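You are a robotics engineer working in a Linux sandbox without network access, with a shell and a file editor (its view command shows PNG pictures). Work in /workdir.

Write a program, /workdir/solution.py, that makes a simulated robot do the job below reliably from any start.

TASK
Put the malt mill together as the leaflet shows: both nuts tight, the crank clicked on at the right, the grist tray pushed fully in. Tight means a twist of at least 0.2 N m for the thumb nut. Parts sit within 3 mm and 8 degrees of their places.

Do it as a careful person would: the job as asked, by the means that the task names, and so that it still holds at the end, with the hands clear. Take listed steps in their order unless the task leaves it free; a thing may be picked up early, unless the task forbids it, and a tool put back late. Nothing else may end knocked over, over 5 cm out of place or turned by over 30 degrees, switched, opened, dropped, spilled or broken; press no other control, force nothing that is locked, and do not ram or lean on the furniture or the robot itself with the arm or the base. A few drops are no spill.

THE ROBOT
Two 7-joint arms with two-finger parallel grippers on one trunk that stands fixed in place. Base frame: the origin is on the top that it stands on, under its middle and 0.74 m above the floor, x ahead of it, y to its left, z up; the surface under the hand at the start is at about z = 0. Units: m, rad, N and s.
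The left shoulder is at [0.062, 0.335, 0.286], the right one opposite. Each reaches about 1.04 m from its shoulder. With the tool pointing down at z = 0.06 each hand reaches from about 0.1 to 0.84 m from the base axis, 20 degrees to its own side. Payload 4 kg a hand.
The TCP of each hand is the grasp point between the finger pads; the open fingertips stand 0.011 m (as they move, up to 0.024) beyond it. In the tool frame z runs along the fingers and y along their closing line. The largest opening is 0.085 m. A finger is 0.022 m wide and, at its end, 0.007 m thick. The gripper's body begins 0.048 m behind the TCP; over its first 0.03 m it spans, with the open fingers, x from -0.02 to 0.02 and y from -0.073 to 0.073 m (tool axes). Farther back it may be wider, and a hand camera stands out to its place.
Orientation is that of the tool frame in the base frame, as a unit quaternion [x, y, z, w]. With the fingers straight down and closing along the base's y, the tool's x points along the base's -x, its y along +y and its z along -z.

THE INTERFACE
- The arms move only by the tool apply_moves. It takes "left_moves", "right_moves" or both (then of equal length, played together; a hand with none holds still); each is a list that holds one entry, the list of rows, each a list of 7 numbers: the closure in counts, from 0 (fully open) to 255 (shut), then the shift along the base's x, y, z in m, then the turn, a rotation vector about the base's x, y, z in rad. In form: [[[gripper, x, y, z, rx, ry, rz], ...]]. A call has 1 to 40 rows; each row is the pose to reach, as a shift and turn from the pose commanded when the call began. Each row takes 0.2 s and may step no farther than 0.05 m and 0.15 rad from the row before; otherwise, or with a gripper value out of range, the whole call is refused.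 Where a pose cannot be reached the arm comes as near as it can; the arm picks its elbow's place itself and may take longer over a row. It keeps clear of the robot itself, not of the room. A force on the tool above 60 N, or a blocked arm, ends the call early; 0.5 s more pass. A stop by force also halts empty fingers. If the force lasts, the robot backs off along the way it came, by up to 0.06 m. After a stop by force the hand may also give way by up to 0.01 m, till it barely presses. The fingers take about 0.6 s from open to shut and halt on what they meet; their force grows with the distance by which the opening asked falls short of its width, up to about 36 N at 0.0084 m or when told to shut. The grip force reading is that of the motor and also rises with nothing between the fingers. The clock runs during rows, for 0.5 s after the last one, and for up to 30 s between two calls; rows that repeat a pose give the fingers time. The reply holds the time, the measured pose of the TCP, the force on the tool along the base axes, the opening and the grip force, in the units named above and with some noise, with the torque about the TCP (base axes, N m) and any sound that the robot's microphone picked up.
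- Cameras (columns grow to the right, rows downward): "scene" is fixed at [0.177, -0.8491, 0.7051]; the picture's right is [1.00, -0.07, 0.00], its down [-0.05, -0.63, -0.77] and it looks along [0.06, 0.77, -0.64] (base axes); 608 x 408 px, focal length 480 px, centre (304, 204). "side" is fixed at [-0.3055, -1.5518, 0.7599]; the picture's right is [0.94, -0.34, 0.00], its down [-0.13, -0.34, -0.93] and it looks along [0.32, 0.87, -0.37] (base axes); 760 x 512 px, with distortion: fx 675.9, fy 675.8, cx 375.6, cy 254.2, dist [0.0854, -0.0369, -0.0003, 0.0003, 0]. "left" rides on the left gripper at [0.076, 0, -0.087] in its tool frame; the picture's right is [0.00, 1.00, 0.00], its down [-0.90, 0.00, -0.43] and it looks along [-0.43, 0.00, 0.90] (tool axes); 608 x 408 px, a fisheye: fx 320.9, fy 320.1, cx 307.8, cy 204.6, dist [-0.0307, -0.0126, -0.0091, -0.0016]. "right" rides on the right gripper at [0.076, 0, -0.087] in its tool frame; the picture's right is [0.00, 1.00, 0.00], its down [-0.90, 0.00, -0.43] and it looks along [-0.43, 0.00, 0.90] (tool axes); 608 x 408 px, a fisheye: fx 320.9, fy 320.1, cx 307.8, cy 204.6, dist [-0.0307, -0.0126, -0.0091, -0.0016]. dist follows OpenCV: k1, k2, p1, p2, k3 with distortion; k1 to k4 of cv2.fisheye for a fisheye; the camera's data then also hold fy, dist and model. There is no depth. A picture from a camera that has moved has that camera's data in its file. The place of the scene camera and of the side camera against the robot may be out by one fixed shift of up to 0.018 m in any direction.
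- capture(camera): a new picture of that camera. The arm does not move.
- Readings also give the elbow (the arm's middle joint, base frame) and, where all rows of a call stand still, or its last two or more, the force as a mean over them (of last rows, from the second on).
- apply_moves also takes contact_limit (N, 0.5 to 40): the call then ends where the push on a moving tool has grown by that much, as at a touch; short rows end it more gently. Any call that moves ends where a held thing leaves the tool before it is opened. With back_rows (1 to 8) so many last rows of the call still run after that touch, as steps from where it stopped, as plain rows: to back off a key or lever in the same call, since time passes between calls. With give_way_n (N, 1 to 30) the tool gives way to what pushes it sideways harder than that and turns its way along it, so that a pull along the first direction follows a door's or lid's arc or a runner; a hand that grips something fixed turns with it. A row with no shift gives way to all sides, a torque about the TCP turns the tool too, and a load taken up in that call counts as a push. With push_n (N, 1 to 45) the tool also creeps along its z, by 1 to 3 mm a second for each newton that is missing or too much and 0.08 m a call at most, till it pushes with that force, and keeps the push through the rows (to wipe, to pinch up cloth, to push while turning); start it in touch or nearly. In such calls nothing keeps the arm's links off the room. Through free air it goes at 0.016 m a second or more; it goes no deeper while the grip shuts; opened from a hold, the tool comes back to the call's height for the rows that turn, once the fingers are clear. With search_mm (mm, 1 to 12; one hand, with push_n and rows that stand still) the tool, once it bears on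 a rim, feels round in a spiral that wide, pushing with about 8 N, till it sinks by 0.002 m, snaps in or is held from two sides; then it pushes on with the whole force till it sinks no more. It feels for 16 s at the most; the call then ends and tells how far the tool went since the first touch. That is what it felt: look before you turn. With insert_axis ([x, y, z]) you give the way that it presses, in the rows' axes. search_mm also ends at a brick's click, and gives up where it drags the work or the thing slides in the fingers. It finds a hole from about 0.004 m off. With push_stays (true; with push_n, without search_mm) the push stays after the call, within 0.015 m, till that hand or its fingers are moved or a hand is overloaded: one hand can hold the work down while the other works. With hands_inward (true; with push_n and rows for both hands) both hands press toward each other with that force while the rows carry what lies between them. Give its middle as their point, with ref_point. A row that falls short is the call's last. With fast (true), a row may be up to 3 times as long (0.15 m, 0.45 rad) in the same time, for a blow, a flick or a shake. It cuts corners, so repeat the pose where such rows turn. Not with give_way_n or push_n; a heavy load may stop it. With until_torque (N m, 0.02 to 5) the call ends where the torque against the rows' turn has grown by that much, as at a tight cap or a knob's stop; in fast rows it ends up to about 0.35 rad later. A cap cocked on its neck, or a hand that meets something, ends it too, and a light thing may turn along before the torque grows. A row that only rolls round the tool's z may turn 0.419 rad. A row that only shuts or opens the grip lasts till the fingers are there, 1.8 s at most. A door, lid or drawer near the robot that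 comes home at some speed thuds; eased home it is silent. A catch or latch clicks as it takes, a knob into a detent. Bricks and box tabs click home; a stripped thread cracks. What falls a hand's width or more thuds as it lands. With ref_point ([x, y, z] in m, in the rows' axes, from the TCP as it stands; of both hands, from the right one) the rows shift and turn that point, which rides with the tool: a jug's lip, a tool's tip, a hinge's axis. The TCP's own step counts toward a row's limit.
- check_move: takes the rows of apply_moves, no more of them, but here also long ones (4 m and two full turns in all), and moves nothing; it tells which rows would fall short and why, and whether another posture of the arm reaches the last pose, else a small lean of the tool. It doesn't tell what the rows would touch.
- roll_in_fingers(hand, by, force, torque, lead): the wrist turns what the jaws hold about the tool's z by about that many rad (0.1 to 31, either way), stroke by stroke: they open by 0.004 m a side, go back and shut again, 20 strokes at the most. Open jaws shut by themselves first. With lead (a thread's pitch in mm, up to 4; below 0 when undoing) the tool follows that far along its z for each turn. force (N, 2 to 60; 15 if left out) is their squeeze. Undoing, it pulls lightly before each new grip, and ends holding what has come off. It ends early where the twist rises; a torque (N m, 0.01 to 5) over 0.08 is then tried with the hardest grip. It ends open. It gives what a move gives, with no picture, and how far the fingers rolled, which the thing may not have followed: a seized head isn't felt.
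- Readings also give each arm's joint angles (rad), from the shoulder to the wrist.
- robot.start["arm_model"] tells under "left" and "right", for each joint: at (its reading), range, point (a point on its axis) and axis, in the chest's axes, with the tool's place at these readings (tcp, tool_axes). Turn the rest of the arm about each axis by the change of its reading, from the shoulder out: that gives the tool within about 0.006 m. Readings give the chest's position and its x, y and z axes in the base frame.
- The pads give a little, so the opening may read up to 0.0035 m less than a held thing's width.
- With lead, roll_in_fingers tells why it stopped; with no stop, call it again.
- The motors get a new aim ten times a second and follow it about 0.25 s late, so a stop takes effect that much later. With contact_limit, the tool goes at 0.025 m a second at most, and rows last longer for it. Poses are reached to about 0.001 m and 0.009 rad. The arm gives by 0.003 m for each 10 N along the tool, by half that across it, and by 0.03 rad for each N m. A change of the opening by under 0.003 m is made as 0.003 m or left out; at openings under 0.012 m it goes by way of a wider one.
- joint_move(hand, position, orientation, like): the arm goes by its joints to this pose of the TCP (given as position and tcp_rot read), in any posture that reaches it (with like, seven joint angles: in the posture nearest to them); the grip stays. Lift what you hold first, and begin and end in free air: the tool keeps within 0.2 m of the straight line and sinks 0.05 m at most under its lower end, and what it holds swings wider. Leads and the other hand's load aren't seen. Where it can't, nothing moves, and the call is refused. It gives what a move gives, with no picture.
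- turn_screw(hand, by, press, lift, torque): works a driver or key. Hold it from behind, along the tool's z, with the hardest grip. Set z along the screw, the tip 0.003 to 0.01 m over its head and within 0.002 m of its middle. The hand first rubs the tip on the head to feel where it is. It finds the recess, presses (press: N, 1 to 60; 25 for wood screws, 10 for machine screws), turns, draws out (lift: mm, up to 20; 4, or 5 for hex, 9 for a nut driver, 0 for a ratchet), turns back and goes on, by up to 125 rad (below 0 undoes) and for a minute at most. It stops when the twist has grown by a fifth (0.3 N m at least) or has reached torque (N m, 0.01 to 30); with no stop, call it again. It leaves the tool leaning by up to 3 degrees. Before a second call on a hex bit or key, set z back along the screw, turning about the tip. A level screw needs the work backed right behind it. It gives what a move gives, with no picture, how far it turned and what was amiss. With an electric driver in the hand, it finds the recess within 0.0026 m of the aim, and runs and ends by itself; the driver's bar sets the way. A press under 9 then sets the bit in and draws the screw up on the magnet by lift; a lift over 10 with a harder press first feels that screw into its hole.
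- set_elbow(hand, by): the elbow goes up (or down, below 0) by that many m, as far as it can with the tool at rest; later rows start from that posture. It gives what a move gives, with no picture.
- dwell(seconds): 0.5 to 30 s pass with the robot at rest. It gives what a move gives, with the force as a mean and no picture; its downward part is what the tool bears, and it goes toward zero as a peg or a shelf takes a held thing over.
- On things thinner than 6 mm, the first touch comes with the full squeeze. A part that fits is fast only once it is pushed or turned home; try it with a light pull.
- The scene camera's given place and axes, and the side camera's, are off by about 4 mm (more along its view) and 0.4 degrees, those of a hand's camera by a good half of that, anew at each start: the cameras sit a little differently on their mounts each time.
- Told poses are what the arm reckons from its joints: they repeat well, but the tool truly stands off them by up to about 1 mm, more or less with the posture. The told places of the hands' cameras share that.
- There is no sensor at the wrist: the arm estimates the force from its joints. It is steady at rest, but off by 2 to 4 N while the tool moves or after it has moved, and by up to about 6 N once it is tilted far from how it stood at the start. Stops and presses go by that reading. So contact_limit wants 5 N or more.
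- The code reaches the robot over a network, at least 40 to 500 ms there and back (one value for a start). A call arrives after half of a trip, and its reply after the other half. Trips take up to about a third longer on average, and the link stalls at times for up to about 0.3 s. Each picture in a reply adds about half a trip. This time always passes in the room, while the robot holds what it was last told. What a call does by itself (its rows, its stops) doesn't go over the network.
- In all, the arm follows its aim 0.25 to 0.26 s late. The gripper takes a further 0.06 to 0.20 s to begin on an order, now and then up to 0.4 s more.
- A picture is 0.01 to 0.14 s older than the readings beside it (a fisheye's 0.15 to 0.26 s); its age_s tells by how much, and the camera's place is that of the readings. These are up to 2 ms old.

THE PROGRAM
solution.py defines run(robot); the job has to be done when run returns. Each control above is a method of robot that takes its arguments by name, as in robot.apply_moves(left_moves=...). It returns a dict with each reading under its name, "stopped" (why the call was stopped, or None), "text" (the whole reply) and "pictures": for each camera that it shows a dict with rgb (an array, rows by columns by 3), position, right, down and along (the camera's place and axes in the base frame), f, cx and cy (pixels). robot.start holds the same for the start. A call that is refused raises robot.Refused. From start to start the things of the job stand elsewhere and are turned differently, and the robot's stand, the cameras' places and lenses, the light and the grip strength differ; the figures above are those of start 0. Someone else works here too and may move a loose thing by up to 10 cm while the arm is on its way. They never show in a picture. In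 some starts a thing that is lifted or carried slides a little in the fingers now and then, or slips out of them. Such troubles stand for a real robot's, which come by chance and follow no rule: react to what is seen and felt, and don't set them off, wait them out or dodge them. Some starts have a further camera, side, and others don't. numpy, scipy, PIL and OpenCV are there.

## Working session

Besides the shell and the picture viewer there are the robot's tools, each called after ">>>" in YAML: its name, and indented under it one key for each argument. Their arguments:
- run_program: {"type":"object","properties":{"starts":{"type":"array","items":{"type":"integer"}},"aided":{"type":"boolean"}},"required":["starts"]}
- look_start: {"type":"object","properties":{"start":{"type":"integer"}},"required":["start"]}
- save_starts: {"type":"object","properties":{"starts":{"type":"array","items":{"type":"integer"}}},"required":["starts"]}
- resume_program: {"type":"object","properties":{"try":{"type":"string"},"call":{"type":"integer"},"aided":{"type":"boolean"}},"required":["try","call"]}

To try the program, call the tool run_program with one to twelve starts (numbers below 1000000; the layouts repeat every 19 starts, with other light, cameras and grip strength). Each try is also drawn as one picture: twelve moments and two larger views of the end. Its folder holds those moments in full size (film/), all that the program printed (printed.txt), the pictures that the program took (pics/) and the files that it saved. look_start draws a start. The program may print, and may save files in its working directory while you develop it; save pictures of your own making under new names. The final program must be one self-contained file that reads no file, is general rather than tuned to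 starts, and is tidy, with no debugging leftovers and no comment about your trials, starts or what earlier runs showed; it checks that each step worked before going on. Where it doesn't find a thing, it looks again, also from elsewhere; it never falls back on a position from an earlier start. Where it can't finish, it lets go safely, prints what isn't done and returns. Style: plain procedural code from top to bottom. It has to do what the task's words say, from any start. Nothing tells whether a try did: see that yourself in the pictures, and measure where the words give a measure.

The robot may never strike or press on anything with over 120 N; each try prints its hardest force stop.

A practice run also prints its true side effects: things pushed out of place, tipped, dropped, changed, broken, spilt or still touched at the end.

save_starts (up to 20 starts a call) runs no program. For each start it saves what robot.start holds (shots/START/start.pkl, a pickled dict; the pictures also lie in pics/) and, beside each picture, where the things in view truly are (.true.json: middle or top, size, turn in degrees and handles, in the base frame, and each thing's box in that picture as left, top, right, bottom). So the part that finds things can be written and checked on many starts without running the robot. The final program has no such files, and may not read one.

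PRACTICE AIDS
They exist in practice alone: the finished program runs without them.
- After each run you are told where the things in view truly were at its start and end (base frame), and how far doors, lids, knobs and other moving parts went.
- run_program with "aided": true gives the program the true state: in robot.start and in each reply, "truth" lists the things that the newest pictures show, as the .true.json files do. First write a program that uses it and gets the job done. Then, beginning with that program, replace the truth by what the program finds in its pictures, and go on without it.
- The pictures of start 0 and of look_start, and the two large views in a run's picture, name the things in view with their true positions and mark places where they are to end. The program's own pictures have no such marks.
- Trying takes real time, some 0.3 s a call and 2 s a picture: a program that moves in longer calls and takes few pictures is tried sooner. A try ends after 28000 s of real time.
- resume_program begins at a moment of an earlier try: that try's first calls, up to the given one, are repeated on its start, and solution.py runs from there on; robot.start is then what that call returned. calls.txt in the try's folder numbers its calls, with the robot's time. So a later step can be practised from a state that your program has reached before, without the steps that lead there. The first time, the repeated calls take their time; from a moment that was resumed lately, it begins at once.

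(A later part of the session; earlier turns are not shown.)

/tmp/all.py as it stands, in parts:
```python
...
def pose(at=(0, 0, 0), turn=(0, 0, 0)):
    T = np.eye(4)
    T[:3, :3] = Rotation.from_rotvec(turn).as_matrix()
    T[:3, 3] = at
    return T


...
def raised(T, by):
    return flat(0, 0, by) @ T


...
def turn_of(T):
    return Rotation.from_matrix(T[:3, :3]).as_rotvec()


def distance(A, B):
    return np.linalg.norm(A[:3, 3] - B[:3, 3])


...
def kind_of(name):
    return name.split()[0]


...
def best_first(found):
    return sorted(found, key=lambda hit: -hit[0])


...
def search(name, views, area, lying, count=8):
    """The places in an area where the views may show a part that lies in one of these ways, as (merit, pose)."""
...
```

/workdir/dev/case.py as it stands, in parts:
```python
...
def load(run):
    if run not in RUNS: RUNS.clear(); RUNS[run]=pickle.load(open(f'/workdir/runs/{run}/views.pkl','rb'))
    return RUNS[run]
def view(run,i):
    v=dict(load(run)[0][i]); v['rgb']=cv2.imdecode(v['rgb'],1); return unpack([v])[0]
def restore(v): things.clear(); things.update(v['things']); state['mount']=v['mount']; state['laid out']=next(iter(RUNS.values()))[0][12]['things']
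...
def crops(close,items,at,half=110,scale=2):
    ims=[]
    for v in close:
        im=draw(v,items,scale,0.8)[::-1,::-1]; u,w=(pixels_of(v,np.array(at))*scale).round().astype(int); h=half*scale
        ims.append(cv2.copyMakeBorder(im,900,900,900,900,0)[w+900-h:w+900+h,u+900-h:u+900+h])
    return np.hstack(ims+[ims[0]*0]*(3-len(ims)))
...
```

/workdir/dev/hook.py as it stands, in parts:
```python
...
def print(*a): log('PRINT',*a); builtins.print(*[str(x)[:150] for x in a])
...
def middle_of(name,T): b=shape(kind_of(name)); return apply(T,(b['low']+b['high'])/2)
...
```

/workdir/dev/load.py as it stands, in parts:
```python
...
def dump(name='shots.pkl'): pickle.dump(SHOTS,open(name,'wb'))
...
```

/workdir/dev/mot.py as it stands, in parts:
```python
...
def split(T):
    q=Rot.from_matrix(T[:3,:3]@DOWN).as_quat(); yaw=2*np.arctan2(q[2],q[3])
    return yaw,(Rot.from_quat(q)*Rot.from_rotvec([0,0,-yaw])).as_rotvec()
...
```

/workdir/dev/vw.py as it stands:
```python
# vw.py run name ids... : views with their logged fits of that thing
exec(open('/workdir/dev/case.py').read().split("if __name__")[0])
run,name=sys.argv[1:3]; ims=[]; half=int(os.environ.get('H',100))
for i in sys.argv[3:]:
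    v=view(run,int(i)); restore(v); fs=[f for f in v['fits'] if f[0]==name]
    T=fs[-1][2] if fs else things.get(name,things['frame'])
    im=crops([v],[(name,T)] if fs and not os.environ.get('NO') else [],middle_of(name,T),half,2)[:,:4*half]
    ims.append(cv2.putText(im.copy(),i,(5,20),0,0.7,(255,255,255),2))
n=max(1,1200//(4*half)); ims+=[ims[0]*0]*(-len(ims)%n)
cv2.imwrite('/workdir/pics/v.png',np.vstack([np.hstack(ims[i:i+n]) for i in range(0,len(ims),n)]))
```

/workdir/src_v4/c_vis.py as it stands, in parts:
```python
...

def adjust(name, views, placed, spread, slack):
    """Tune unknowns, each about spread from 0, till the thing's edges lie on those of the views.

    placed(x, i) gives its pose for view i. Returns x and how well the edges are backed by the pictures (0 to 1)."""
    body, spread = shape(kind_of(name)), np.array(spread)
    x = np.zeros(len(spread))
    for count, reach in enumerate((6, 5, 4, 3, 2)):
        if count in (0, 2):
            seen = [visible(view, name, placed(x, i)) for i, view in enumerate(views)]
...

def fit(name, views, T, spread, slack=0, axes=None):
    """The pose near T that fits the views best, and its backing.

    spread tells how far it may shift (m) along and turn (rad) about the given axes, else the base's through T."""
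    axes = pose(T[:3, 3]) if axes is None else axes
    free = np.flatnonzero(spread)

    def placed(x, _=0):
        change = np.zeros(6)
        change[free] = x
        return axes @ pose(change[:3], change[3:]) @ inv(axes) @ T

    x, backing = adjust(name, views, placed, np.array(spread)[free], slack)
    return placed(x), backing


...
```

View /workdir/pics/v.png

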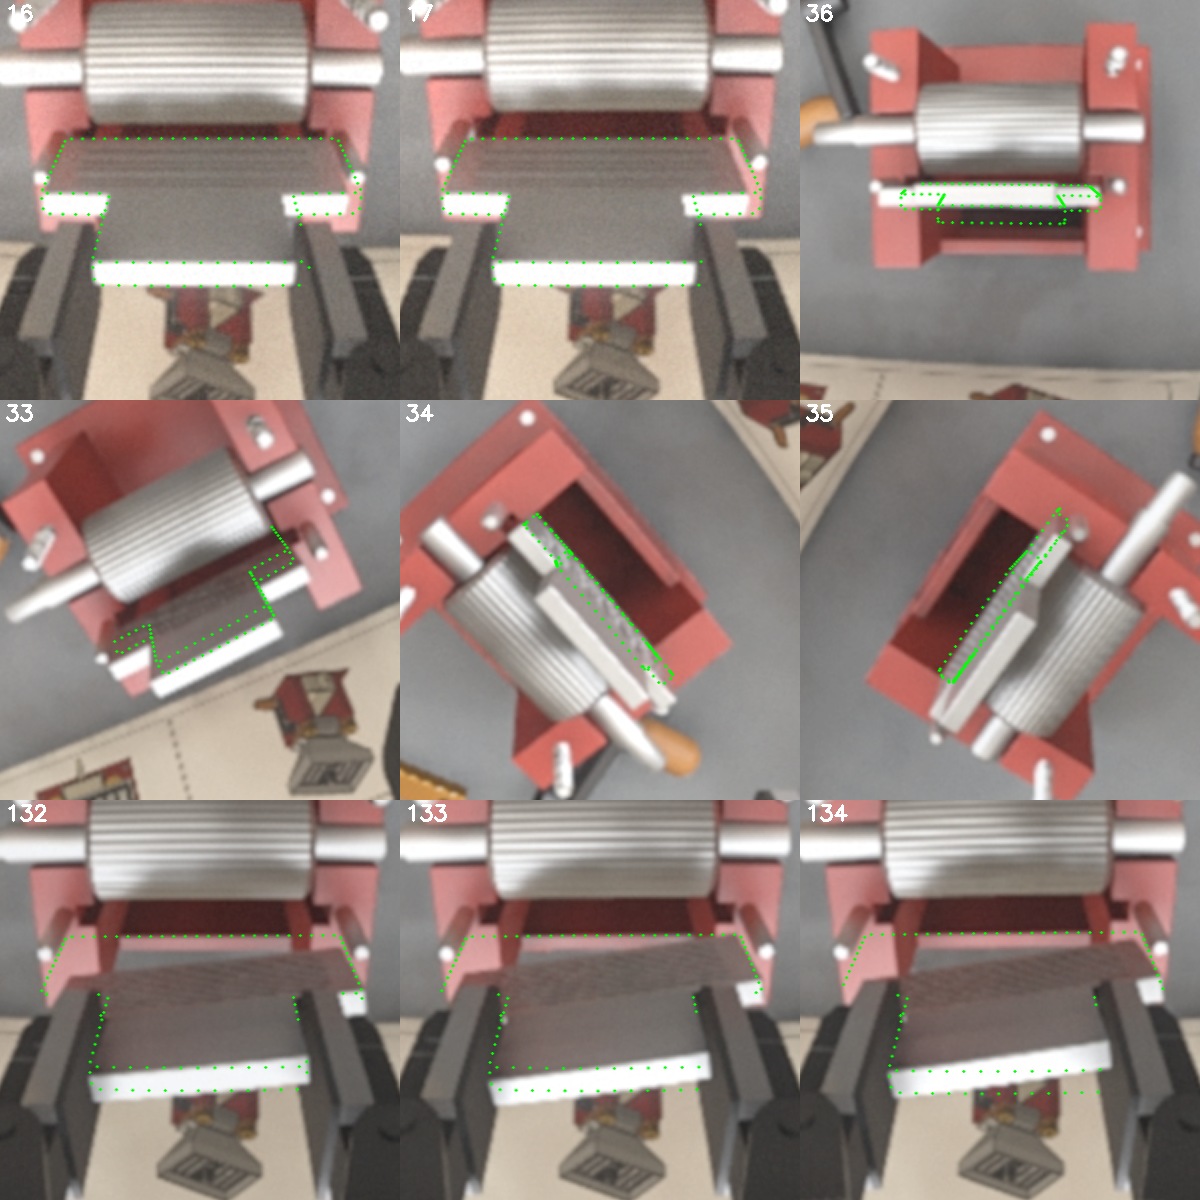

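```bash
cd /workdir; cat > dev/h1.py <<'E'
exec(open('/workdir/dev/case.py').read().split("if __name__")[0])
import re
def inhand(run):
    L=open(f'/workdir/runs/{run}/log.txt').read().split('\n')
    for i,l in enumerate(L):
        m=l.startswith('  bring') and re.match(r'    fit (.*) v\[(\d+)\]',L[i+1])
        if m:
            v=view(run,int(m.group(2))); restore(v); f=v['fits'][0]; yield v,f[0],f[1],f[2],f[3]
def rel(v,U,T):
    A=v['tool'][:3,:3].T; return '('+','.join(f'{x:.1f}' for x in A@((U@inv(T)@v['tool'])-v['tool'])[:3,3]/MM)+')', '('+','.join(f'{x:.0f}' for x in np.degrees(A@turn_of(U@inv(T))))+')'
if __name__=='__main__':
  for run in sys.argv[1:]:
    for v,name,T,U,b in inhand(run):
        best=[]
        for dz,a in product((0,4,8,12),(0,0.12,-0.12)):
            S=raised(v['tool']@pose(turn=Y*a)@inv(v['tool'])@T,-dz*MM)
            S,_=fit(name,[v],S,IN_HAND,14,v['tool']); S,c=fit(name,[v],S,IN_HAND,0,v['tool']); best.append((c,S))
        c,S=best_first(best)[0]
        if c>b+0.04 or b<0.3 or distance(S,T)>3*MM: print(run[9:],v['id'],name,f'{b:.2f}',*rel(v,U,T),f'-> {c:.2f}',*rel(v,S,T),flush=True)
E
export OMP_NUM_THREADS=1 OPENBLAS_NUM_THREADS=1; (python3 dev/h1.py $(cd runs; ls -d 031*) > /tmp/a0.txt 2>&1 & python3 dev/h1.py $(cd runs; ls -d 027*) > /tmp/a1.txt 2>&1; wait); cat /tmp/a0.txt /tmp/a1.txt; grep -c "  bring" runs/031*/log.txt runs/027*/log.txt | awk -F: '{s+=$2} END {print s}'
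```

```text
138 56 tray 0.47 (-2.0,-0.3,1.6) (0,-3,0) -> 0.49 (-2.2,-0.4,1.8) (-0,-3,0)
139 19 cap 1 0.67 (-2.4,0.2,2.0) (-0,1,-0) -> 0.68 (-2.6,0.2,2.2) (-0,1,-0)
139 43 crank 0.36 (1.3,0.1,-0.8) (2,-1,1) -> 0.47 (2.2,0.6,0.5) (4,-5,-0)
139 59 tray 0.42 (-2.6,-0.8,2.2) (0,-4,0) -> 0.51 (-2.9,-1.0,2.6) (-0,-4,0)
140 64 tray 0.50 (0.4,-0.4,-0.2) (0,-1,0) -> 0.51 (-2.8,-0.9,5.5) (0,4,1)
141 41 crank 0.42 (-0.3,0.2,-0.2) (-0,1,-0) -> 0.54 (-2.1,0.3,-1.5) (-1,7,-0)
141 46 tray 0.42 (-3.2,0.4,-2.2) (-0,-3,0) -> 0.51 (-4.0,0.4,5.5) (-0,-2,-0)
141 47 tray 0.45 (0.6,0.1,-0.6) (0,-1,-0) -> 0.50 (-1.1,-0.1,6.0) (-0,2,-0)
142 38 guard 0.39 (0.8,-0.4,3.3) (-0,-1,-3) -> 0.43 (0.6,-0.6,3.7) (-1,-2,-3)
142 47 tray 0.58 (1.0,-0.6,0.2) (-0,-2,0) -> 0.64 (2.2,-0.7,-0.3) (-0,-3,0)
143 52 crank 0.46 (-0.4,-0.0,-0.1) (0,2,0) -> 0.53 (-2.6,-0.0,-0.9) (0,7,0)
143 57 tray 0.63 (-0.8,-0.6,0.2) (0,0,0) -> 0.67 (1.8,-0.6,0.2) (0,0,0)
143 59 tray 0.38 (-1.4,0.7,1.0) (-1,-1,-0) -> 0.39 (-1.5,0.6,7.5) (-1,-6,0)
144 16 plate 0.60 (3.7,0.1,1.1) (-0,0,-0) -> 0.59 (3.9,0.1,1.0) (-0,-0,-0)
144 132 plate 0.32 (0.0,0.1,-2.6) (-0,-0,-0) -> 0.35 (0.2,0.1,-3.8) (-0,0,-1)
144 135 plate 0.15 (-2.5,0.2,-0.9) (-0,-2,-0) -> 0.19 (0.7,0.6,0.3) (-1,-6,-1)
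146 39 cap 1 0.65 (-0.7,0.4,2.9) (-0,-5,-0) -> 0.66 (-0.9,0.4,3.2) (-0,-5,-0)
146 125 tray 0.43 (-0.9,0.6,-0.7) (-1,-2,0) -> 0.46 (-2.1,0.7,2.5) (0,-3,1)
147 45 hopper 0.62 (1.1,-0.1,4.2) (0,-0,0) -> 0.62 (1.1,-0.1,4.2) (0,-0,0)
148 34 plate 0.54 (-0.2,-0.5,0.7) (0,0,0) -> 0.59 (-0.4,-0.9,1.0) (0,0,-0)
148 72 tray 0.41 (-2.7,0.9,1.6) (-1,-1,-1) -> 0.48 (-1.1,1.1,5.9) (-1,-6,-1)
149 32 cap 2 0.57 (0.5,-0.3,2.0) (0,1,0) -> 0.63 (0.2,0.1,4.3) (-0,-6,-0)
149 92 nut 2 0.59 (0.4,0.3,1.4) (-0,0,0) -> 0.69 (-0.3,0.4,2.2) (-0,1,-0)
149 175 tray 0.47 (0.5,0.4,0.6) (0,-1,0) -> 0.60 (1.8,0.1,4.1) (0,-1,0)
120 35 hopper 0.61 (1.2,1.8,6.4) (1,-1,0) -> 0.71 (1.1,-0.4,7.2) (-0,-1,-0)
121 16 plate 0.58 (1.0,-0.2,0.9) (1,1,-3) -> 0.65 (0.8,-0.4,1.1) (1,1,-4)
121 50 nut 2 0.36 (0.2,0.0,-0.4) (0,-1,-0) -> 0.38 (-5.5,-0.2,8.7) (0,-5,0)
123 17 plate 0.38 (1.5,-0.1,1.5) (0,1,-0) -> 0.73 (-1.5,-0.4,4.4) (0,6,0)
123 82 crank 0.43 (-0.6,0.2,-0.3) (-0,2,0) -> 0.53 (-4.2,0.2,-0.6) (-0,9,0)
125 47 tray 0.37 (-2.7,-0.6,1.0) (0,-3,1) -> 0.45 (-1.9,-0.8,1.3) (-1,-8,1)
126 67 tray 0.36 (-2.9,0.6,-0.7) (-1,-1,-0) -> 0.46 (-3.9,0.9,2.6) (0,1,-0)
126 68 tray 0.40 (-0.8,0.2,2.9) (0,3,-0) -> 0.44 (-1.4,0.3,3.5) (1,4,-0)
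127 19 cap 1 0.50 (-1.5,0.1,0.3) (-0,1,0) -> 0.54 (-0.5,0.1,0.6) (-0,-3,0)
128 19 cap 1 0.50 (0.8,0.0,0.5) (-0,1,0) -> 0.52 (0.1,0.3,4.5) (-1,-10,-0)
128 46 tray 0.45 (-0.6,-0.7,0.6) (0,-1,0) -> 0.52 (1.2,-0.9,4.1) (-0,-5,0)
130 54 tray 0.54 (-2.0,-0.8,2.2) (0,-1,-0) -> 0.54 (-2.0,-0.8,2.2) (0,-1,-0)
131 55 hopper 0.64 (-1.5,1.2,3.4) (-0,-0,-0) -> 0.64 (-1.5,1.2,3.5) (0,-0,-0)
242
```

```bash
cd /workdir; cat > /tmp/d.py <<'E'
exec(open('/workdir/dev/h1.py').read().split("if __name__=='__main__':\n  for")[0])
v,name,T,U,b=[c for c in inhand('031_start144') if c[0]['id']==16][0]; ims=[]
print(np.round(v['tool'][:3,:3],2),m0((inv(T)@v['tool'])[:3,3]))
for dz,a in product((0,4,8,12),(0,0.12,-0.12)):
    S=raised(v['tool']@pose(turn=Y*a)@inv(v['tool'])@T,-dz*MM)
    S,_=fit(name,[v],S,IN_HAND,14,v['tool']); S,c=fit(name,[v],S,[3*MM,1*MM,3*MM,.03,.1,.03],0,v['tool']); print(dz,a,round(c,2),*rel(v,S,T)); ims.append((c,S))
ims=best_first(ims)
cv2.imwrite('/workdir/pics/v.png',np.vstack([crops([v],[(name,S)],middle_of(name,U),100,5)[250:750,:1000] for S in (U,ims[0][1])]))
E
python3 /tmp/d.py
```

```text
[[-1.  0. -0.]
 [ 0.  1. -0.]
 [-0. -0. -1.]] (1,0,65)
0 0 0.59 (4.0,0.1,0.9) (-0,-0,-0)
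0 0.12 0.43 (3.2,0.5,0.2) (1,10,0)
0 -0.12 0.42 (5.7,0.5,-0.4) (1,-5,0)
4 0 0.6 (-0.3,-1.5,6.3) (-1,2,-0)
4 0.12 0.44 (-4.8,-1.1,4.4) (-0,7,-0)
4 -0.12 0.39 (1.8,1.0,5.1) (-2,-6,-1)
8 0 0.6 (-0.7,-1.4,6.7) (-1,2,-0)
8 0.12 0.42 (0.3,-1.5,4.7) (1,6,1)
8 -0.12 0.4 (1.0,-1.1,6.9) (1,-9,0)
12 0 0.6 (-0.9,-1.3,7.0) (-0,2,-0)
12 0.12 0.59 (-0.9,-1.4,7.0) (-0,2,-0)
12 -0.12 0.43 (-2.6,-0.3,11.6) (-1,-8,-0)
```

View /workdir/pics/v.png

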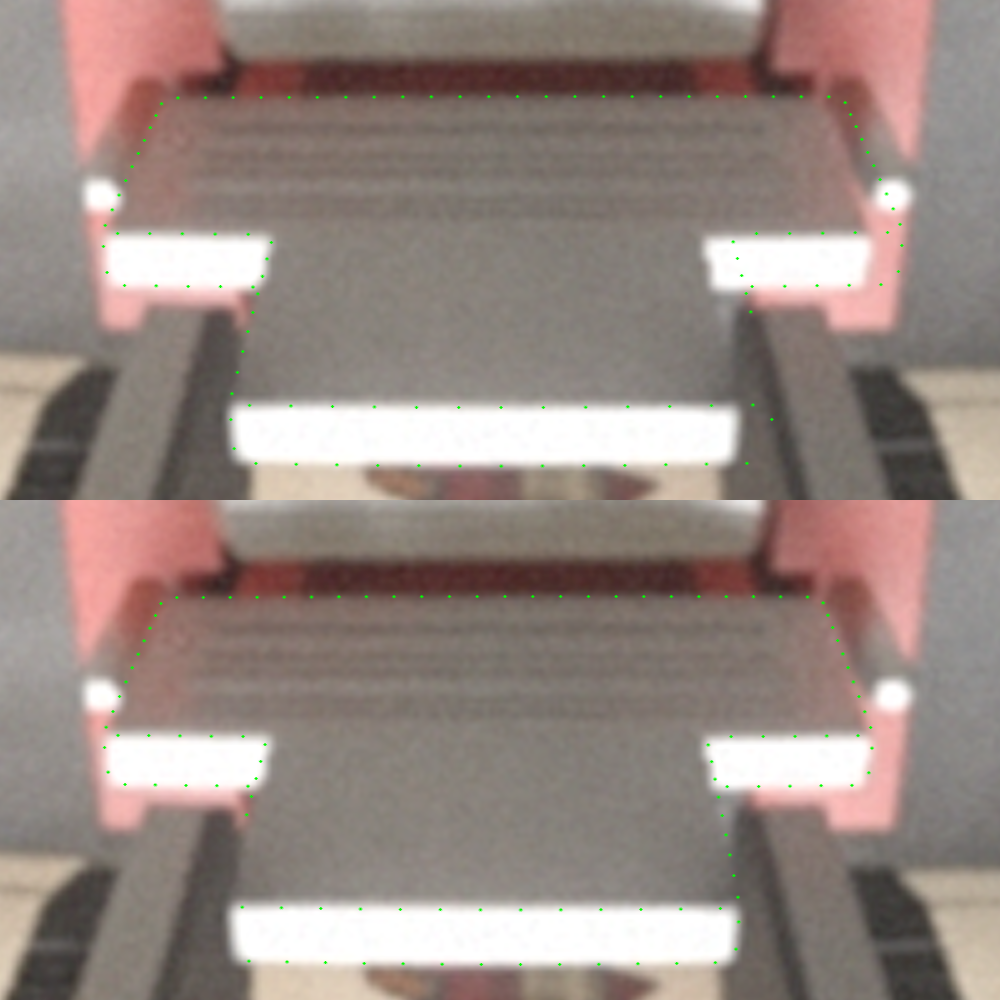

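```bash
cd /workdir; ls runs/031_start144/pics | head -5; cat > dev/h2.py <<'E'
exec(open('/workdir/dev/h1.py').read().split("if __name__=='__main__':\n  for")[0])
import inspect
src=open('/workdir/src/c_vis.py').read(); i=src.index('def adjust'); exec(src[i:src.index('def fit(')].replace('/ 0.7)','/ SIG[0])')); SIG=[0.7]
def cases(run):
    L=open(f'/workdir/runs/{run}/log.txt').read().split('\n')
    for i,l in enumerate(L):
        m=l.startswith('  bring') and L[i-1].startswith('    width') and re.match(r'    fit (.*) v\[(\d+)\]',L[i+1])
        if m:
            v=view(run,int(m.group(2))); restore(v); f=v['fits'][0]; end=None
            for x in L[i+1:i+12]:
                if x.startswith('    apply'): end=np.array([float(a) for a in re.search(r' p\((.*?)\)',x).group(1).split(',')])*MM
                elif x.startswith('  release'): break
                elif not x.startswith('    '): end=None; break
            yield v,f[0],f[1],f[2],f[3],end
out=[]
for run in sys.argv[2:]:
    for v,name,T,U,b,end in cases(run):
        res={}
        for dz in (0,3,6,9,12):
            SIG[0]=1.3
            S,c=fit(name,[v],raised(T,-dz*MM),[1.2*MM,0.8*MM,1.5*MM,0.015,0.05,0.015],8,v['tool']); res[dz]=(c,S)
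        out.append((run,v['id'],name,v['tool'],T,U,b,end,res,things['frame']))
pickle.dump(out,open(sys.argv[1],'wb'))
E
export OMP_NUM_THREADS=1 OPENBLAS_NUM_THREADS=1; (python3 dev/h2.py /tmp/h0.pkl $(cd runs; ls -d 031*) & python3 dev/h2.py /tmp/h1.pkl $(cd runs; ls -d 027*); wait); cat > dev/h3.py <<'E'
exec(open('/workdir/dev/h1.py').read().split("if __name__=='__main__':\n  for")[0])
out=pickle.load(open('/tmp/h0.pkl','rb'))+pickle.load(open('/tmp/h1.pkl','rb')); E={}
for run,i,name,tl,T,U,b,end,res,F in out:
    k=kind_of(name); c,S=max(((c-0.004*dz,S) for dz,(c,S) in res.items()),key=lambda h:h[0]); v={'tool':tl}; err=None
    if end is not None and k in SEATS and tl[2,3]>0.14 and tl[2,2]<-0.99:
        seat=SEATS[k][0][0][2]*MM; err=[((end-tl[:3,3])[2]+A[2,3]-seat)/MM for A in (U,S)]
        if abs(err[0])<15: E.setdefault(k,[]).append(err)
    if distance(S,U)>1.5*MM and k!='tray': print(run[9:],i,name,f'{b:.2f}',*rel(v,U,T),'->',*rel(v,S,T),[round(c,2) for c,_ in res.values()],err and np.round(err,1))
for k,e in E.items(): print(k,len(e),'mean',np.mean(e,0).round(1),'sd',np.std(e,0).round(1))
E
python3 dev/h3.py
```

```text
000_left.json
000_left.png
000_right.json
000_right.png
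000_scene.json
144 16 plate 0.60 (3.7,0.1,1.1) (-0,0,-0) -> (-0.3,-1.1,6.3) (-0,2,-0) [0.64, 0.68, 0.7, 0.7, 0.49] None
120 35 hopper 0.61 (1.2,1.8,6.4) (1,-1,0) -> (1.1,-0.4,7.1) (-0,-1,-0) [0.7, 0.76, 0.76, 0.76, 0.7] [ 0.5 -1. ]
roller 23 mean [0.5 0.5] sd [0.3 0.3]
plate 20 mean [-0.8 -0.6] sd [0.4 0.3]
cap 29 mean [-0.  0.] sd [0.6 0.6]
nut 38 mean [0.4 0.4] sd [1.6 1.6]
hopper 19 mean [-0.6 -0.7] sd [0.4 0.3]
guard 13 mean [0.7 0.7] sd [0.4 0.4]
```

```bash
cd /workdir; grep -A8 -B3 "v\[17\]" runs/027_start123/log.txt | cut -c1-170 | grep -v "fit frame"; cat >> dev/h3.py <<'E'
print(np.round(sorted(E['nut']),1).T)
for run,i,name,tl,T,U,b,end,res,F in out:
    if (run[9:],i) in(('123',17),('121',50),('149',92),('139',43),('149',32),('128',19),('139',19),('146',39)): print(run,i,name,[(round(c,2),*rel({'tool':tl},S,T)) for c,S in res.values()])
E
python3 dev/h3.py | tail -12; sed -n '/lower_in nut 2/,/tighten nut 2/p' runs/031_start149/log.txt | grep -vE "fit frame|suspects|truth|free_hand|take" | cut -c1-150
```

```text
    apply t235.1 l p(419.0,-29.9,136.8) F[-11.1, 1.3, 6.5] w40.2 q[ 0.3  0.9 -1.   1.5  0.8  1.2  1.8] {'the left tool went since the first touch': [0.0013, -0.0002, -0.0
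       ['the left tool went since the first touch: [0.0013, -0.0002, -0.0009]']
  bring t237.1 left
    fit plate v[17] b0.38 d(2.3,-0.6,1.5) r(0.4,0.7,-0.3) at(414.7,-30.0,111.6)
    apply t242.8 l p(418.5,-30.6,167.2) F[0.4, 2.3, 0.9] w40.2 q[ 0.3  0.8 -1.   1.5  0.7  1.2  1.8] {} touch
    apply t253.9 l p(418.6,-30.6,136.1) F[0.1, 0.5, 0.2] w40.2 q[ 0.3  0.9 -1.   1.5  0.7  1.2  1.8] {'the left tool went since the first touch': [0.0001, 0.0003, -0.0312
       ['the left tool went since the first touch: [0.0001, 0.0003, -0.0312]', 'stopped in row 2 (left hand): it sank and bears again, or is held from two sides; the comm
  release t253.9 left
  check_seat t257.5 left plate
    fit plate v[18] b0.86 d(0.2,-0.4,-0.9) r(0.0,-0.3,-0.1) at(417.4,-30.8,67.1)
persist t259.0 lower_in cap 1
plate 20 mean [-0.8 -0.6] sd [0.4 0.3]
cap 29 mean [-0.  0.] sd [0.6 0.6]
nut 38 mean [0.4 0.4] sd [1.6 1.6]
hopper 19 mean [-0.6 -0.7] sd [0.4 0.3]
guard 13 mean [0.7 0.7] sd [0.4 0.4]
[[-8.8 -0.3 -0.2  0.2  0.2  0.4  0.4  0.4  0.4  0.5  0.5  0.5  0.5  0.5  0.5  0.6  0.6  0.6  0.6  0.6  0.6  0.7  0.7  0.7  0.8  0.8  0.8  0.9  0.9  1.   1.   1.   1.1  1.2  1.2  1.4  1.6  1.6]
 [-8.8 -0.4 -0.4  0.3  0.2  0.3  0.3  0.3  0.4  0.6  0.5  0.4  0.7  0.5  0.5  0.5  0.1  0.5  0.6  0.6  0.5  0.6  0.6  0.7  0.7  0.8  0.7  0.8  0.8  0.9  0.9  1.   1.1  1.1  1.4  1.1  1.7  1.5]]
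031_start139 19 cap 1 [(0.73, '(-2.3,0.2,1.9)', '(0,1,-0)'), (0.73, '(-2.5,0.2,2.1)', '(0,1,-0)'), (0.36, '(1.7,0.9,7.7)', '(-0,-5,-0)'), (0.36, '(0.6,0.4,9.5)', '(-0,-5,-0)'), (0.34, '(-0.6,-0.1,11.5)', '(0,-4,0)')]
031_start146 39 cap 1 [(0.72, '(-0.6,0.5,2.8)', '(-0,-5,0)'), (0.73, '(-0.9,0.4,3.2)', '(-0,-5,-0)'), (0.72, '(-1.2,0.4,3.6)', '(-0,-5,-0)'), (0.36, '(0.6,-0.1,10.8)', '(-0,-7,0)'), (0.33, '(-0.1,-0.2,12.0)', '(0,-7,0)')]
031_start149 32 cap 2 [(0.72, '(0.7,-0.7,1.3)', '(0,2,0)'), (0.72, '(-0.5,-0.2,3.0)', '(0,2,0)'), (0.71, '(-1.9,0.2,4.7)', '(-0,3,-0)'), (0.65, '(-2.7,0.4,5.8)', '(-0,3,-0)'), (0.62, '(-3.9,0.4,7.1)', '(-0,4,-0)')]
031_start149 92 nut 2 [(0.66, '(0.4,0.5,1.4)', '(-0,0,0)'), (0.62, '(0.7,0.5,1.1)', '(-0,-1,0)'), (0.33, '(5.2,-0.2,3.1)', '(0,1,-0)'), (0.54, '(9.0,-0.1,6.2)', '(0,2,-0)'), (0.56, '(9.4,-0.2,5.7)', '(0,1,-0)')]
027_start128 19 cap 1 [(0.56, '(0.8,0.0,0.6)', '(-0,1,0)'), (0.56, '(0.3,0.1,1.3)', '(-0,1,0)'), (0.53, '(-0.3,0.1,2.1)', '(-0,1,0)'), (0.4, '(-2.9,-0.4,5.9)', '(0,1,0)'), (0.42, '(-5.1,0.4,9.0)', '(-0,-5,0)')]
persist t525.4 lower_in nut 2
  choose nut 2 of 8 cpu 1.2 checks 2 ('left', 'lean', 0, 0, 'to', '(376.5,-69.5,116.0)', 0)
  pick t525.4 nut 2 left cost 0.0 w25
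    fit nut 2 v[39] b0.74 d(0.1,0.8,0.0) r(0.0,0.0,0.0) at(302.1,-36.8,0.0)
    apply t538.4 l p(301.9,-36.9,26.8) F[-0.4, 1.2, 0.7] w43.2 q[ 0.8  0.7 -0.3  1.9  0.3  0.6  2.1] {} 
    apply t542.1 l p(301.7,-36.7,57.4) F[-1.7, 2.0, -0.5] w0.0 q[ 0.8  0.7 -0.3  1.9  0.3  0.6  2.1] {} stopped in row 5 (left hand): the held thing l
PRINT nut 2: it slipped out of the fingers
  find_again t545.1 nut 2
    closely [46, 47, 48] (430,-15,12) 0.11 ('(444,-39,18)', 1) cpu 4
    closely [49, 50, 51] (316,-21,7) 0.38 ('(316,-20,13)', 88) cpu 5
    closely [52, 53, 54] (426,-266,12) 0.18 ('(432,-269,15)', 99) cpu 4
    closely [55, 56, 57] (398,-30,90) 0.05 ('(450,-24,7)', 0) cpu 11
  choose nut 2 of 8 cpu 0.1 checks 0 None
  choose nut 2 of 224 cpu 0.2 checks 0 None
  choose nut 2 of 128 cpu 0.2 checks 0 None
  choose nut 2 of 224 cpu 0.2 checks 0 None
  choose nut 2 of 224 cpu 0.2 checks 0 None
  drag t670.0 nut 2
    apply t707.9 l p(314.4,-18.5,48.9) F[-0.7, 0.9, 1.8] w0.0 q[ 0.5  0.8 -0.7  1.9  0.7  0.8  1.6] {} touch
    apply t713.3 l p(254.7,-18.6,47.6) F[-1.5, 0.2, 1.6] w0.0 q[ 0.6  0.7 -0.7  2.   0.7  0.7  1.4] {} 
  find_again t715.0 nut 2
    closely [64, 65, 66] (304,-15,12) 0.44 ('(304,-19,12)', 90) cpu 5
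  choose nut 2 of 8 cpu 0.2 checks 0 None
  choose nut 2 of 128 cpu 2.3 checks 2 ('right', 'lean', 0, 50, 'to', '(245.9,-25.9,5.0)', 40)
  pick t768.4 nut 2 right cost 0.0 w25
    fit nut 2 v[67] b0.52 d(0.2,-0.2,0.0) r(0.0,0.0,0.1) at(303.2,-26.2,12.5)
    apply t788.1 r p(304.0,-16.9,29.5) F[-0.5, 1.4, 1.2] w42.8 q[ 0.7  0.7 -0.4  2.   0.5  0.5  0.1] {} 
    width 0.0248 grip 42.8
  set_down t791.1 right
  bring t791.1 right
    apply t796.8 r p(241.0,-20.7,52.6) F[-0.6, 2.1, 4.4] w0.0 q[ 1.8  1.   0.4  1.8  0.4  1.1 -2.5] {} stopped in row 23 (right hand): the held thing 
PRINT nut 2: it slipped out of the fingers
  find_again t814.3 nut 2
    closely [74, 75, 76] (200,20,7) 0.56 ('(200,21,7)', 180) cpu 4
  choose nut 2 of 8 cpu 0.1 checks 0 None
  choose nut 2 of 224 cpu 2.9 checks 2 ('right', 'lean', 45, 52, 'to', '(254.9,-25.1,20.5)', 90)
  pick t884.8 nut 2 right cost 0.5 w25
    fit nut 2 v[77] b0.50 d(0.1,-1.9,0.0) r(0.0,0.0,0.0) at(200.5,18.9,14.0)
    apply t899.6 r p(210.2,8.0,24.3) F[-3.3, -0.2, -1.4] w43.2 q[-0.   1.1 -0.8  2.2 -0.3  0.2  2.1] {} 
    width 0.0252 grip 43.0
  set_down t903.1 right
  bring t903.1 right
    fit nut 2 v[78] b0.37 d(0.8,0.9,1.3) r(-1.1,0.5,-0.0) at(255.8,-26.3,48.9)
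    apply t914.8 r p(257.6,-13.5,29.9) F[-0.4, 2.3, 4.9] w25.2 q[ 1.2  1.2  0.3  1.2 -0.1  1.7 -0.4] {} touch
  release t914.8 right
  find_again t918.3 nut 2
    closely [85, 86, 87] (430,-44,12) 0.04 ('(429,-13,32)', 30) cpu 5
    closely [88, 89, 90] (253,-37,7) 0.43 ('(253,-37,12)', 90) cpu 4
  choose nut 2 of 8 cpu 2.0 checks 2 ('left', 'lean', 34, 56, 'to', '(376.5,-69.5,116.0)', 0)
  pick t1000.6 nut 2 left cost 0.0 w25
    fit nut 2 v[91] b0.45 d(0.1,0.1,0.0) r(0.0,0.0,0.1) at(247.8,-41.9,12.5)
    apply t1020.8 l p(261.0,-29.1,26.4) F[-0.1, -0.2, 0.1] w42.8 q[ 0.1  1.1 -0.9  2.   0.4  0.4  1.3] {} 
    width 0.0252 grip 43.0
  bring t1023.8 left
    fit nut 2 v[92] b0.59 d(0.6,0.5,1.3) r(-0.4,0.4,0.0) at(377.4,-69.0,139.3)
    apply t1035.0 l p(362.0,-70.6,126.0) F[-0.7, 2.1, 4.9] w25.2 q[ 1.2  0.8 -0.3  2.   1.5  1.2  0.4] {} 
  release t1035.0 left
  check_seat t1038.2 left nut 2
    fit nut 2 v[93] b0.35 d(0.8,-0.6,4.3) r(-0.2,0.9,0.0) at(377.3,-70.1,120.2)
PRINT nut 2: it does not sit on its seat
  find_again t1053.5 nut 2
    closely [100, 101, 102] (244,-161,12) 0.0 ('(239,-172,12)', 90) cpu 4
    closely [103, 104, 105] (426,-265,12) 0.18 ('(437,-273,21)', 82) cpu 4
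    closely [106, 107, 108] (398,-30,90) 0.31 ('(376,-72,118)', 178) cpu 10
    closely [109, 110, 111] (463,-247,7) 0.21 ('(459,-259,14)', 74) cpu 4
  choose nut 2 of 8 cpu 0.1 checks 0 None
  choose nut 2 of 224 cpu 1.9 checks 2 ('right', 'lean', 46, 45, 'to', '(245.1,-25.1,12.5)', 90)
  pick t1178.2 nut 2 right cost 0.0 w25
    fit nut 2 v[112] b0.42 d(0.2,-0.1,0.0) r(0.0,0.0,0.0) at(376.3,-72.1,124.7)
    apply t1195.6 r p(365.3,-67.0,127.7) F[0.1, 0.8, 3.4] w42.8 q[ 1.7  0.7  0.6  2.2  0.9  0.6 -2.4] {} 
    width 0.0256 grip 42.7
  set_down t1198.9 right
  bring t1198.9 right
    apply t1202.7 r p(310.7,-43.9,125.7) F[-0.1, 1.2, 4.2] w0.0 q[ 1.5  0.7  0.1  2.   0.8  1.  -1. ] {'heard': 'thud'} stopped in row 14 (right hand)
PRINT nut 2: it slipped out of the fingers
  find_again t1218.2 nut 2
    closely [119, 120, 121] (294,-161,7) 0.52 ('(294,-160,7)', 180) cpu 3
  choose nut 2 of 8 cpu 0.1 checks 0 None
  choose nut 2 of 224 cpu 4.4 checks 0 None
  choose nut 2 of 192 cpu 0.2 checks 0 None
  choose nut 2 of 224 cpu 2.0 checks 2 ('left', 'lean', 23, 23, 'to', '(250.0,-30.0,14.0)', 180)
  pick t1272.5 nut 2 left cost 0.4 w25
    fit nut 2 v[122] b0.46 d(-0.7,0.1,0.0) r(0.0,0.0,0.0) at(293.5,-159.9,14.0)
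    apply t1293.1 l p(301.8,-158.4,27.1) F[-0.3, 0.4, 1.4] w42.8 q[ 0.8  1.  -0.2  1.3 -0.2  1.1 -1. ] {} 
    width 0.0256 grip 42.8
  set_down t1296.4 left
  bring t1296.4 left
    fit nut 2 v[123] b0.44 d(-0.3,-0.3,-0.1) r(0.3,0.6,0.0) at(250.3,-29.8,43.9)
    apply t1306.4 l p(254.2,-37.5,26.8) F[-0.5, 0.9, 0.7] w25.6 q[ 0.9  0.9 -0.3  1.5  0.3  1.2 -0.2] {} touch
  release t1306.4 left
  choose nut 2 of 8 cpu 0.1 checks 0 None
  choose nut 2 of 192 cpu 2.7 checks 2 ('right', 'lean', 56, 44, 'to', '(363.0,150.0,20.5)', 90)
  pick t1323.3 nut 2 right cost 0.2 w25
    fit nut 2 v[124] b0.53 d(0.5,-1.8,0.0) r(0.0,0.0,0.0) at(250.5,-31.8,14.0)
    apply t1343.3 r p(238.1,-23.4,22.6) F[-0.5, 0.4, 5.0] w43.2 q[ 1.8  1.   0.1  1.9  0.8  1.1 -2.8] {} 
    width 0.0252 grip 42.7
  set_down t1346.3 right
  bring t1346.3 right
    apply t1350.0 r p(304.9,49.4,70.5) F[0.7, 0.9, 3.6] w0.0 q[ 1.4  0.8 -0.1  2.   1.2  0.9 -1.6] {} stopped in row 13 (right hand): the held thing l
PRINT nut 2: it slipped out of the fingers
  find_again t1364.7 nut 2
    closely [131, 132, 133] (294,-38,7) 0.57 ('(295,-37,7)', 180) cpu 4
  choose nut 2 of 8 cpu 0.1 checks 0 None
  choose nut 2 of 224 cpu 1.8 checks 2 ('left', 'lean', 45, 45, 'to', '(220.0,-37.0,12.5)', 90)
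  pick t1420.3 nut 2 left cost 0.1 w25
    fit nut 2 v[134] b0.53 d(-0.0,0.3,0.0) r(0.0,0.0,0.0) at(294.7,-36.5,14.0)
    apply t1436.8 l p(282.8,-39.8,24.1) F[-1.8, 1.4, -0.5] w42.8 q[ 1.8  0.9  0.3  1.9  0.8  0.7 -2.6] {} 
    width 0.0256 grip 42.6
  set_down t1439.6 left
  bring t1439.6 left
    fit nut 2 v[135] b0.43 d(-1.5,-0.4,0.7) r(0.4,1.7,0.0) at(220.0,-35.4,43.1)
    apply t1452.6 l p(220.0,-49.1,24.4) F[-2.9, 0.7, -0.4] w25.6 q[ 1.1  1.2 -0.4  1.1  0.4  1.7 -0. ] {} touch
  release t1452.6 left
  choose nut 2 of 8 cpu 2.0 checks 2 ('right', 'lean', 34, 56, 'to', '(376.5,-69.5,116.0)', 0)
  pick t1472.5 nut 2 right cost 0.0 w25
    fit nut 2 v[136] b0.60 d(0.3,-2.2,0.0) r(0.0,0.0,0.9) at(220.3,-39.2,12.5)
    apply t1491.0 r p(220.8,-20.0,27.1) F[-0.7, 2.2, 4.0] w42.8 q[ 1.   1.  -0.4  1.6  0.5  1.3 -0.1] {} 
    apply t1493.9 r p(220.6,-20.0,57.4) F[-0.1, 1.4, 4.7] w0.0 q[ 1.   0.9 -0.5  1.6  0.5  1.3 -0.1] {} stopped in row 5 (right hand): the held thing 
PRINT nut 2: it slipped out of the fingers
  find_again t1509.3 nut 2
    closely [143, 144, 145] (218,-51,7) 0.75 ('(218,-50,7)', 0) cpu 3
  choose nut 2 of 8 cpu 0.9 checks 2 ('left', 'lean', 0, 0, 'to', '(376.5,-69.5,116.0)', 0)
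  pick t1564.3 nut 2 left cost 0.0 w25
    fit nut 2 v[146] b0.73 d(0.0,0.0,0.0) r(0.0,0.0,0.0) at(217.8,-50.2,0.0)
    apply t1580.6 l p(218.1,-49.9,27.1) F[0.3, 0.0, 1.1] w43.2 q[ 0.9  0.7 -0.4  2.   0.5  0.5 -0.3] {} 
    width 0.0256 grip 42.9
  bring t1583.9 left
    fit nut 2 v[147] b0.59 d(-0.2,-0.2,-0.4) r(0.2,-0.7,0.0) at(376.5,-69.2,140.0)
    apply t1590.8 l p(376.4,-69.3,143.3) F[0.4, 0.7, 2.3] w25.2 q[ 0.6  0.7 -0.6  1.5  0.4  1.   0.4] {} touch
  release t1590.8 left
  check_seat t1594.2 left nut 2
    fit nut 2 v[148] b0.59 d(-0.1,0.4,0.4) r(0.4,-0.0,-0.0) at(376.4,-69.1,116.4)
persist t1595.5 tighten nut 2
```

```bash
cd /workdir; grep -B9 -A3 "does not click" runs/031_start139/log.txt | cut -c1-175; for s in 140 143 146; do grep -B4 -A6 "did not close" runs/031_start$s/log.txt | grep -vE "free_hand|truth" | cut -c1-150 | head -9; done; python3 dev/vw.py 031_start139 crank 43 44 45
```

```text
    width 0.0215 grip 42.2
  bring t689.7 left
    fit crank v[42] b0.39 d(-0.7,0.3,-0.5) r(-0.5,-1.4,-0.4) at(396.3,-66.7,92.1)
    fit frame v[42] b0.56 d(0.2,-0.5,-0.0) r(0.0,0.0,-0.1) at(396.6,19.7,-0.0)
    apply t697.2 l p(454.6,-79.3,124.2) F[0.9, -2.5, -0.8] w21.5 q[ 0.6  0.8 -0.4  1.3  0.3  1.   0.6] {} touch
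    apply t699.0 l p(454.4,-77.7,126.5) F[1.6, -1.2, -1.4] w21.5 q[ 0.6  0.8 -0.4  1.4  0.3  1.   0.6] {} touch
    apply t700.9 l p(453.9,-76.1,129.6) F[1.4, -1.7, -2.0] w22.0 q[ 0.6  0.7 -0.4  1.4  0.3  0.9  0.6] {} touch
    apply t703.0 l p(453.2,-75.2,132.2) F[0.8, -2.3, -2.1] w22.0 q[ 0.5  0.7 -0.4  1.5  0.3  0.9  0.6] {} touch
    apply t705.6 l p(453.5,-109.3,132.2) F[1.5, 1.5, 0.4] w22.0 q[ 0.6  0.8 -0.4  1.4  0.3  0.9  0.5] {} 
PRINT crank: it does not click
  free_hand t705.6
  put_aside t705.6 left
  set_down t705.6 left
  choose nut 1 of 16 cpu 1.9 checks 2 ('right', 'lean', 0, 0, 'to', '(326.1,61.1,116.0)', 0)
  pick t387.7 nut 1 right cost 0.0 w25
    fit nut 1 v[34] b0.71 d(1.0,-0.7,0.0) r(0.0,0.0,0.0) at(340.4,145.1,0.0)
    apply t402.1 r p(340.6,144.8,26.5) F[0.4, 0.7, 1.6] w43.2 q[ 1.1  0.9  0.1  1.5 -0.1  0.8 -1.7] {} 
PRINT nut 1: the fingers did not close on it as they should
  find_again t406.4 nut 1
    suspects [35, 36, 37, 38, 39, 40] ['(362,194,7)', '(376,-247,12)', '(347,21,90)', '(408,-200,7)']
    closely [41, 42, 43] (362,194,7) 0.65 ('(362,194,7)', 0) cpu 4
  take t463.4 nut 1
  choose cap 1 of 4 cpu 2.1 checks 2 ('right', 'lean', 0, 0, 'to', '(347.5,-40.3,98.0)', 0)
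  pick t255.3 cap 1 right cost 0.0 w62
    fit cap 1 v[18] b0.72 d(-1.1,0.6,0.0) r(0.0,0.0,0.1) at(233.6,322.2,0.0)
    apply t277.7 r p(233.4,322.0,21.0) F[1.8, -0.3, -0.5] w75.9 q[ 1.2  1.2 -0.3  0.8  0.3  1.2 -1.6] {} 
PRINT cap 1: the fingers did not close on it as they should
  find_again t283.4 cap 1
    suspects [19, 20, 21, 22, 23, 24] ['(143,341,6)', '(195,-211,9)', '(347,-80,90)']
    closely [25, 26, 27] (143,341,6) 0.67 ('(142,342,6)', 0) cpu 6
  take t373.6 cap 1
  choose tray of 1 cpu 1.5 checks 2 ('right', 'lean', 0, 0, 'to', '(369.8,-30.9,10.0)', 0)
  pick t1364.6 tray right cost 0.0 w8
    fit tray v[104] b0.59 d(-0.2,-0.3,0.0) r(0.0,0.0,0.1) at(321.0,-414.3,-1.4)
    apply t1387.0 r p(315.8,-356.5,36.6) F[3.2, 0.1, 2.0] w27.9 q[-0.3  0.5 -0.3  2.5  0.6  0.2  1.1] {} 
PRINT tray: the fingers did not close on it as they should
  find_again t1399.7 tray
    suspects [105, 106, 107, 108, 109, 110] ['(375,-362,20)', '(397,-31,90)', '(345,-437,29)', '(325,-365,29)']
    closely [111, 112, 113] (375,-362,20) 0.49 ('(374,-361,20)', 0) cpu 8
  take t1470.6 tray
```

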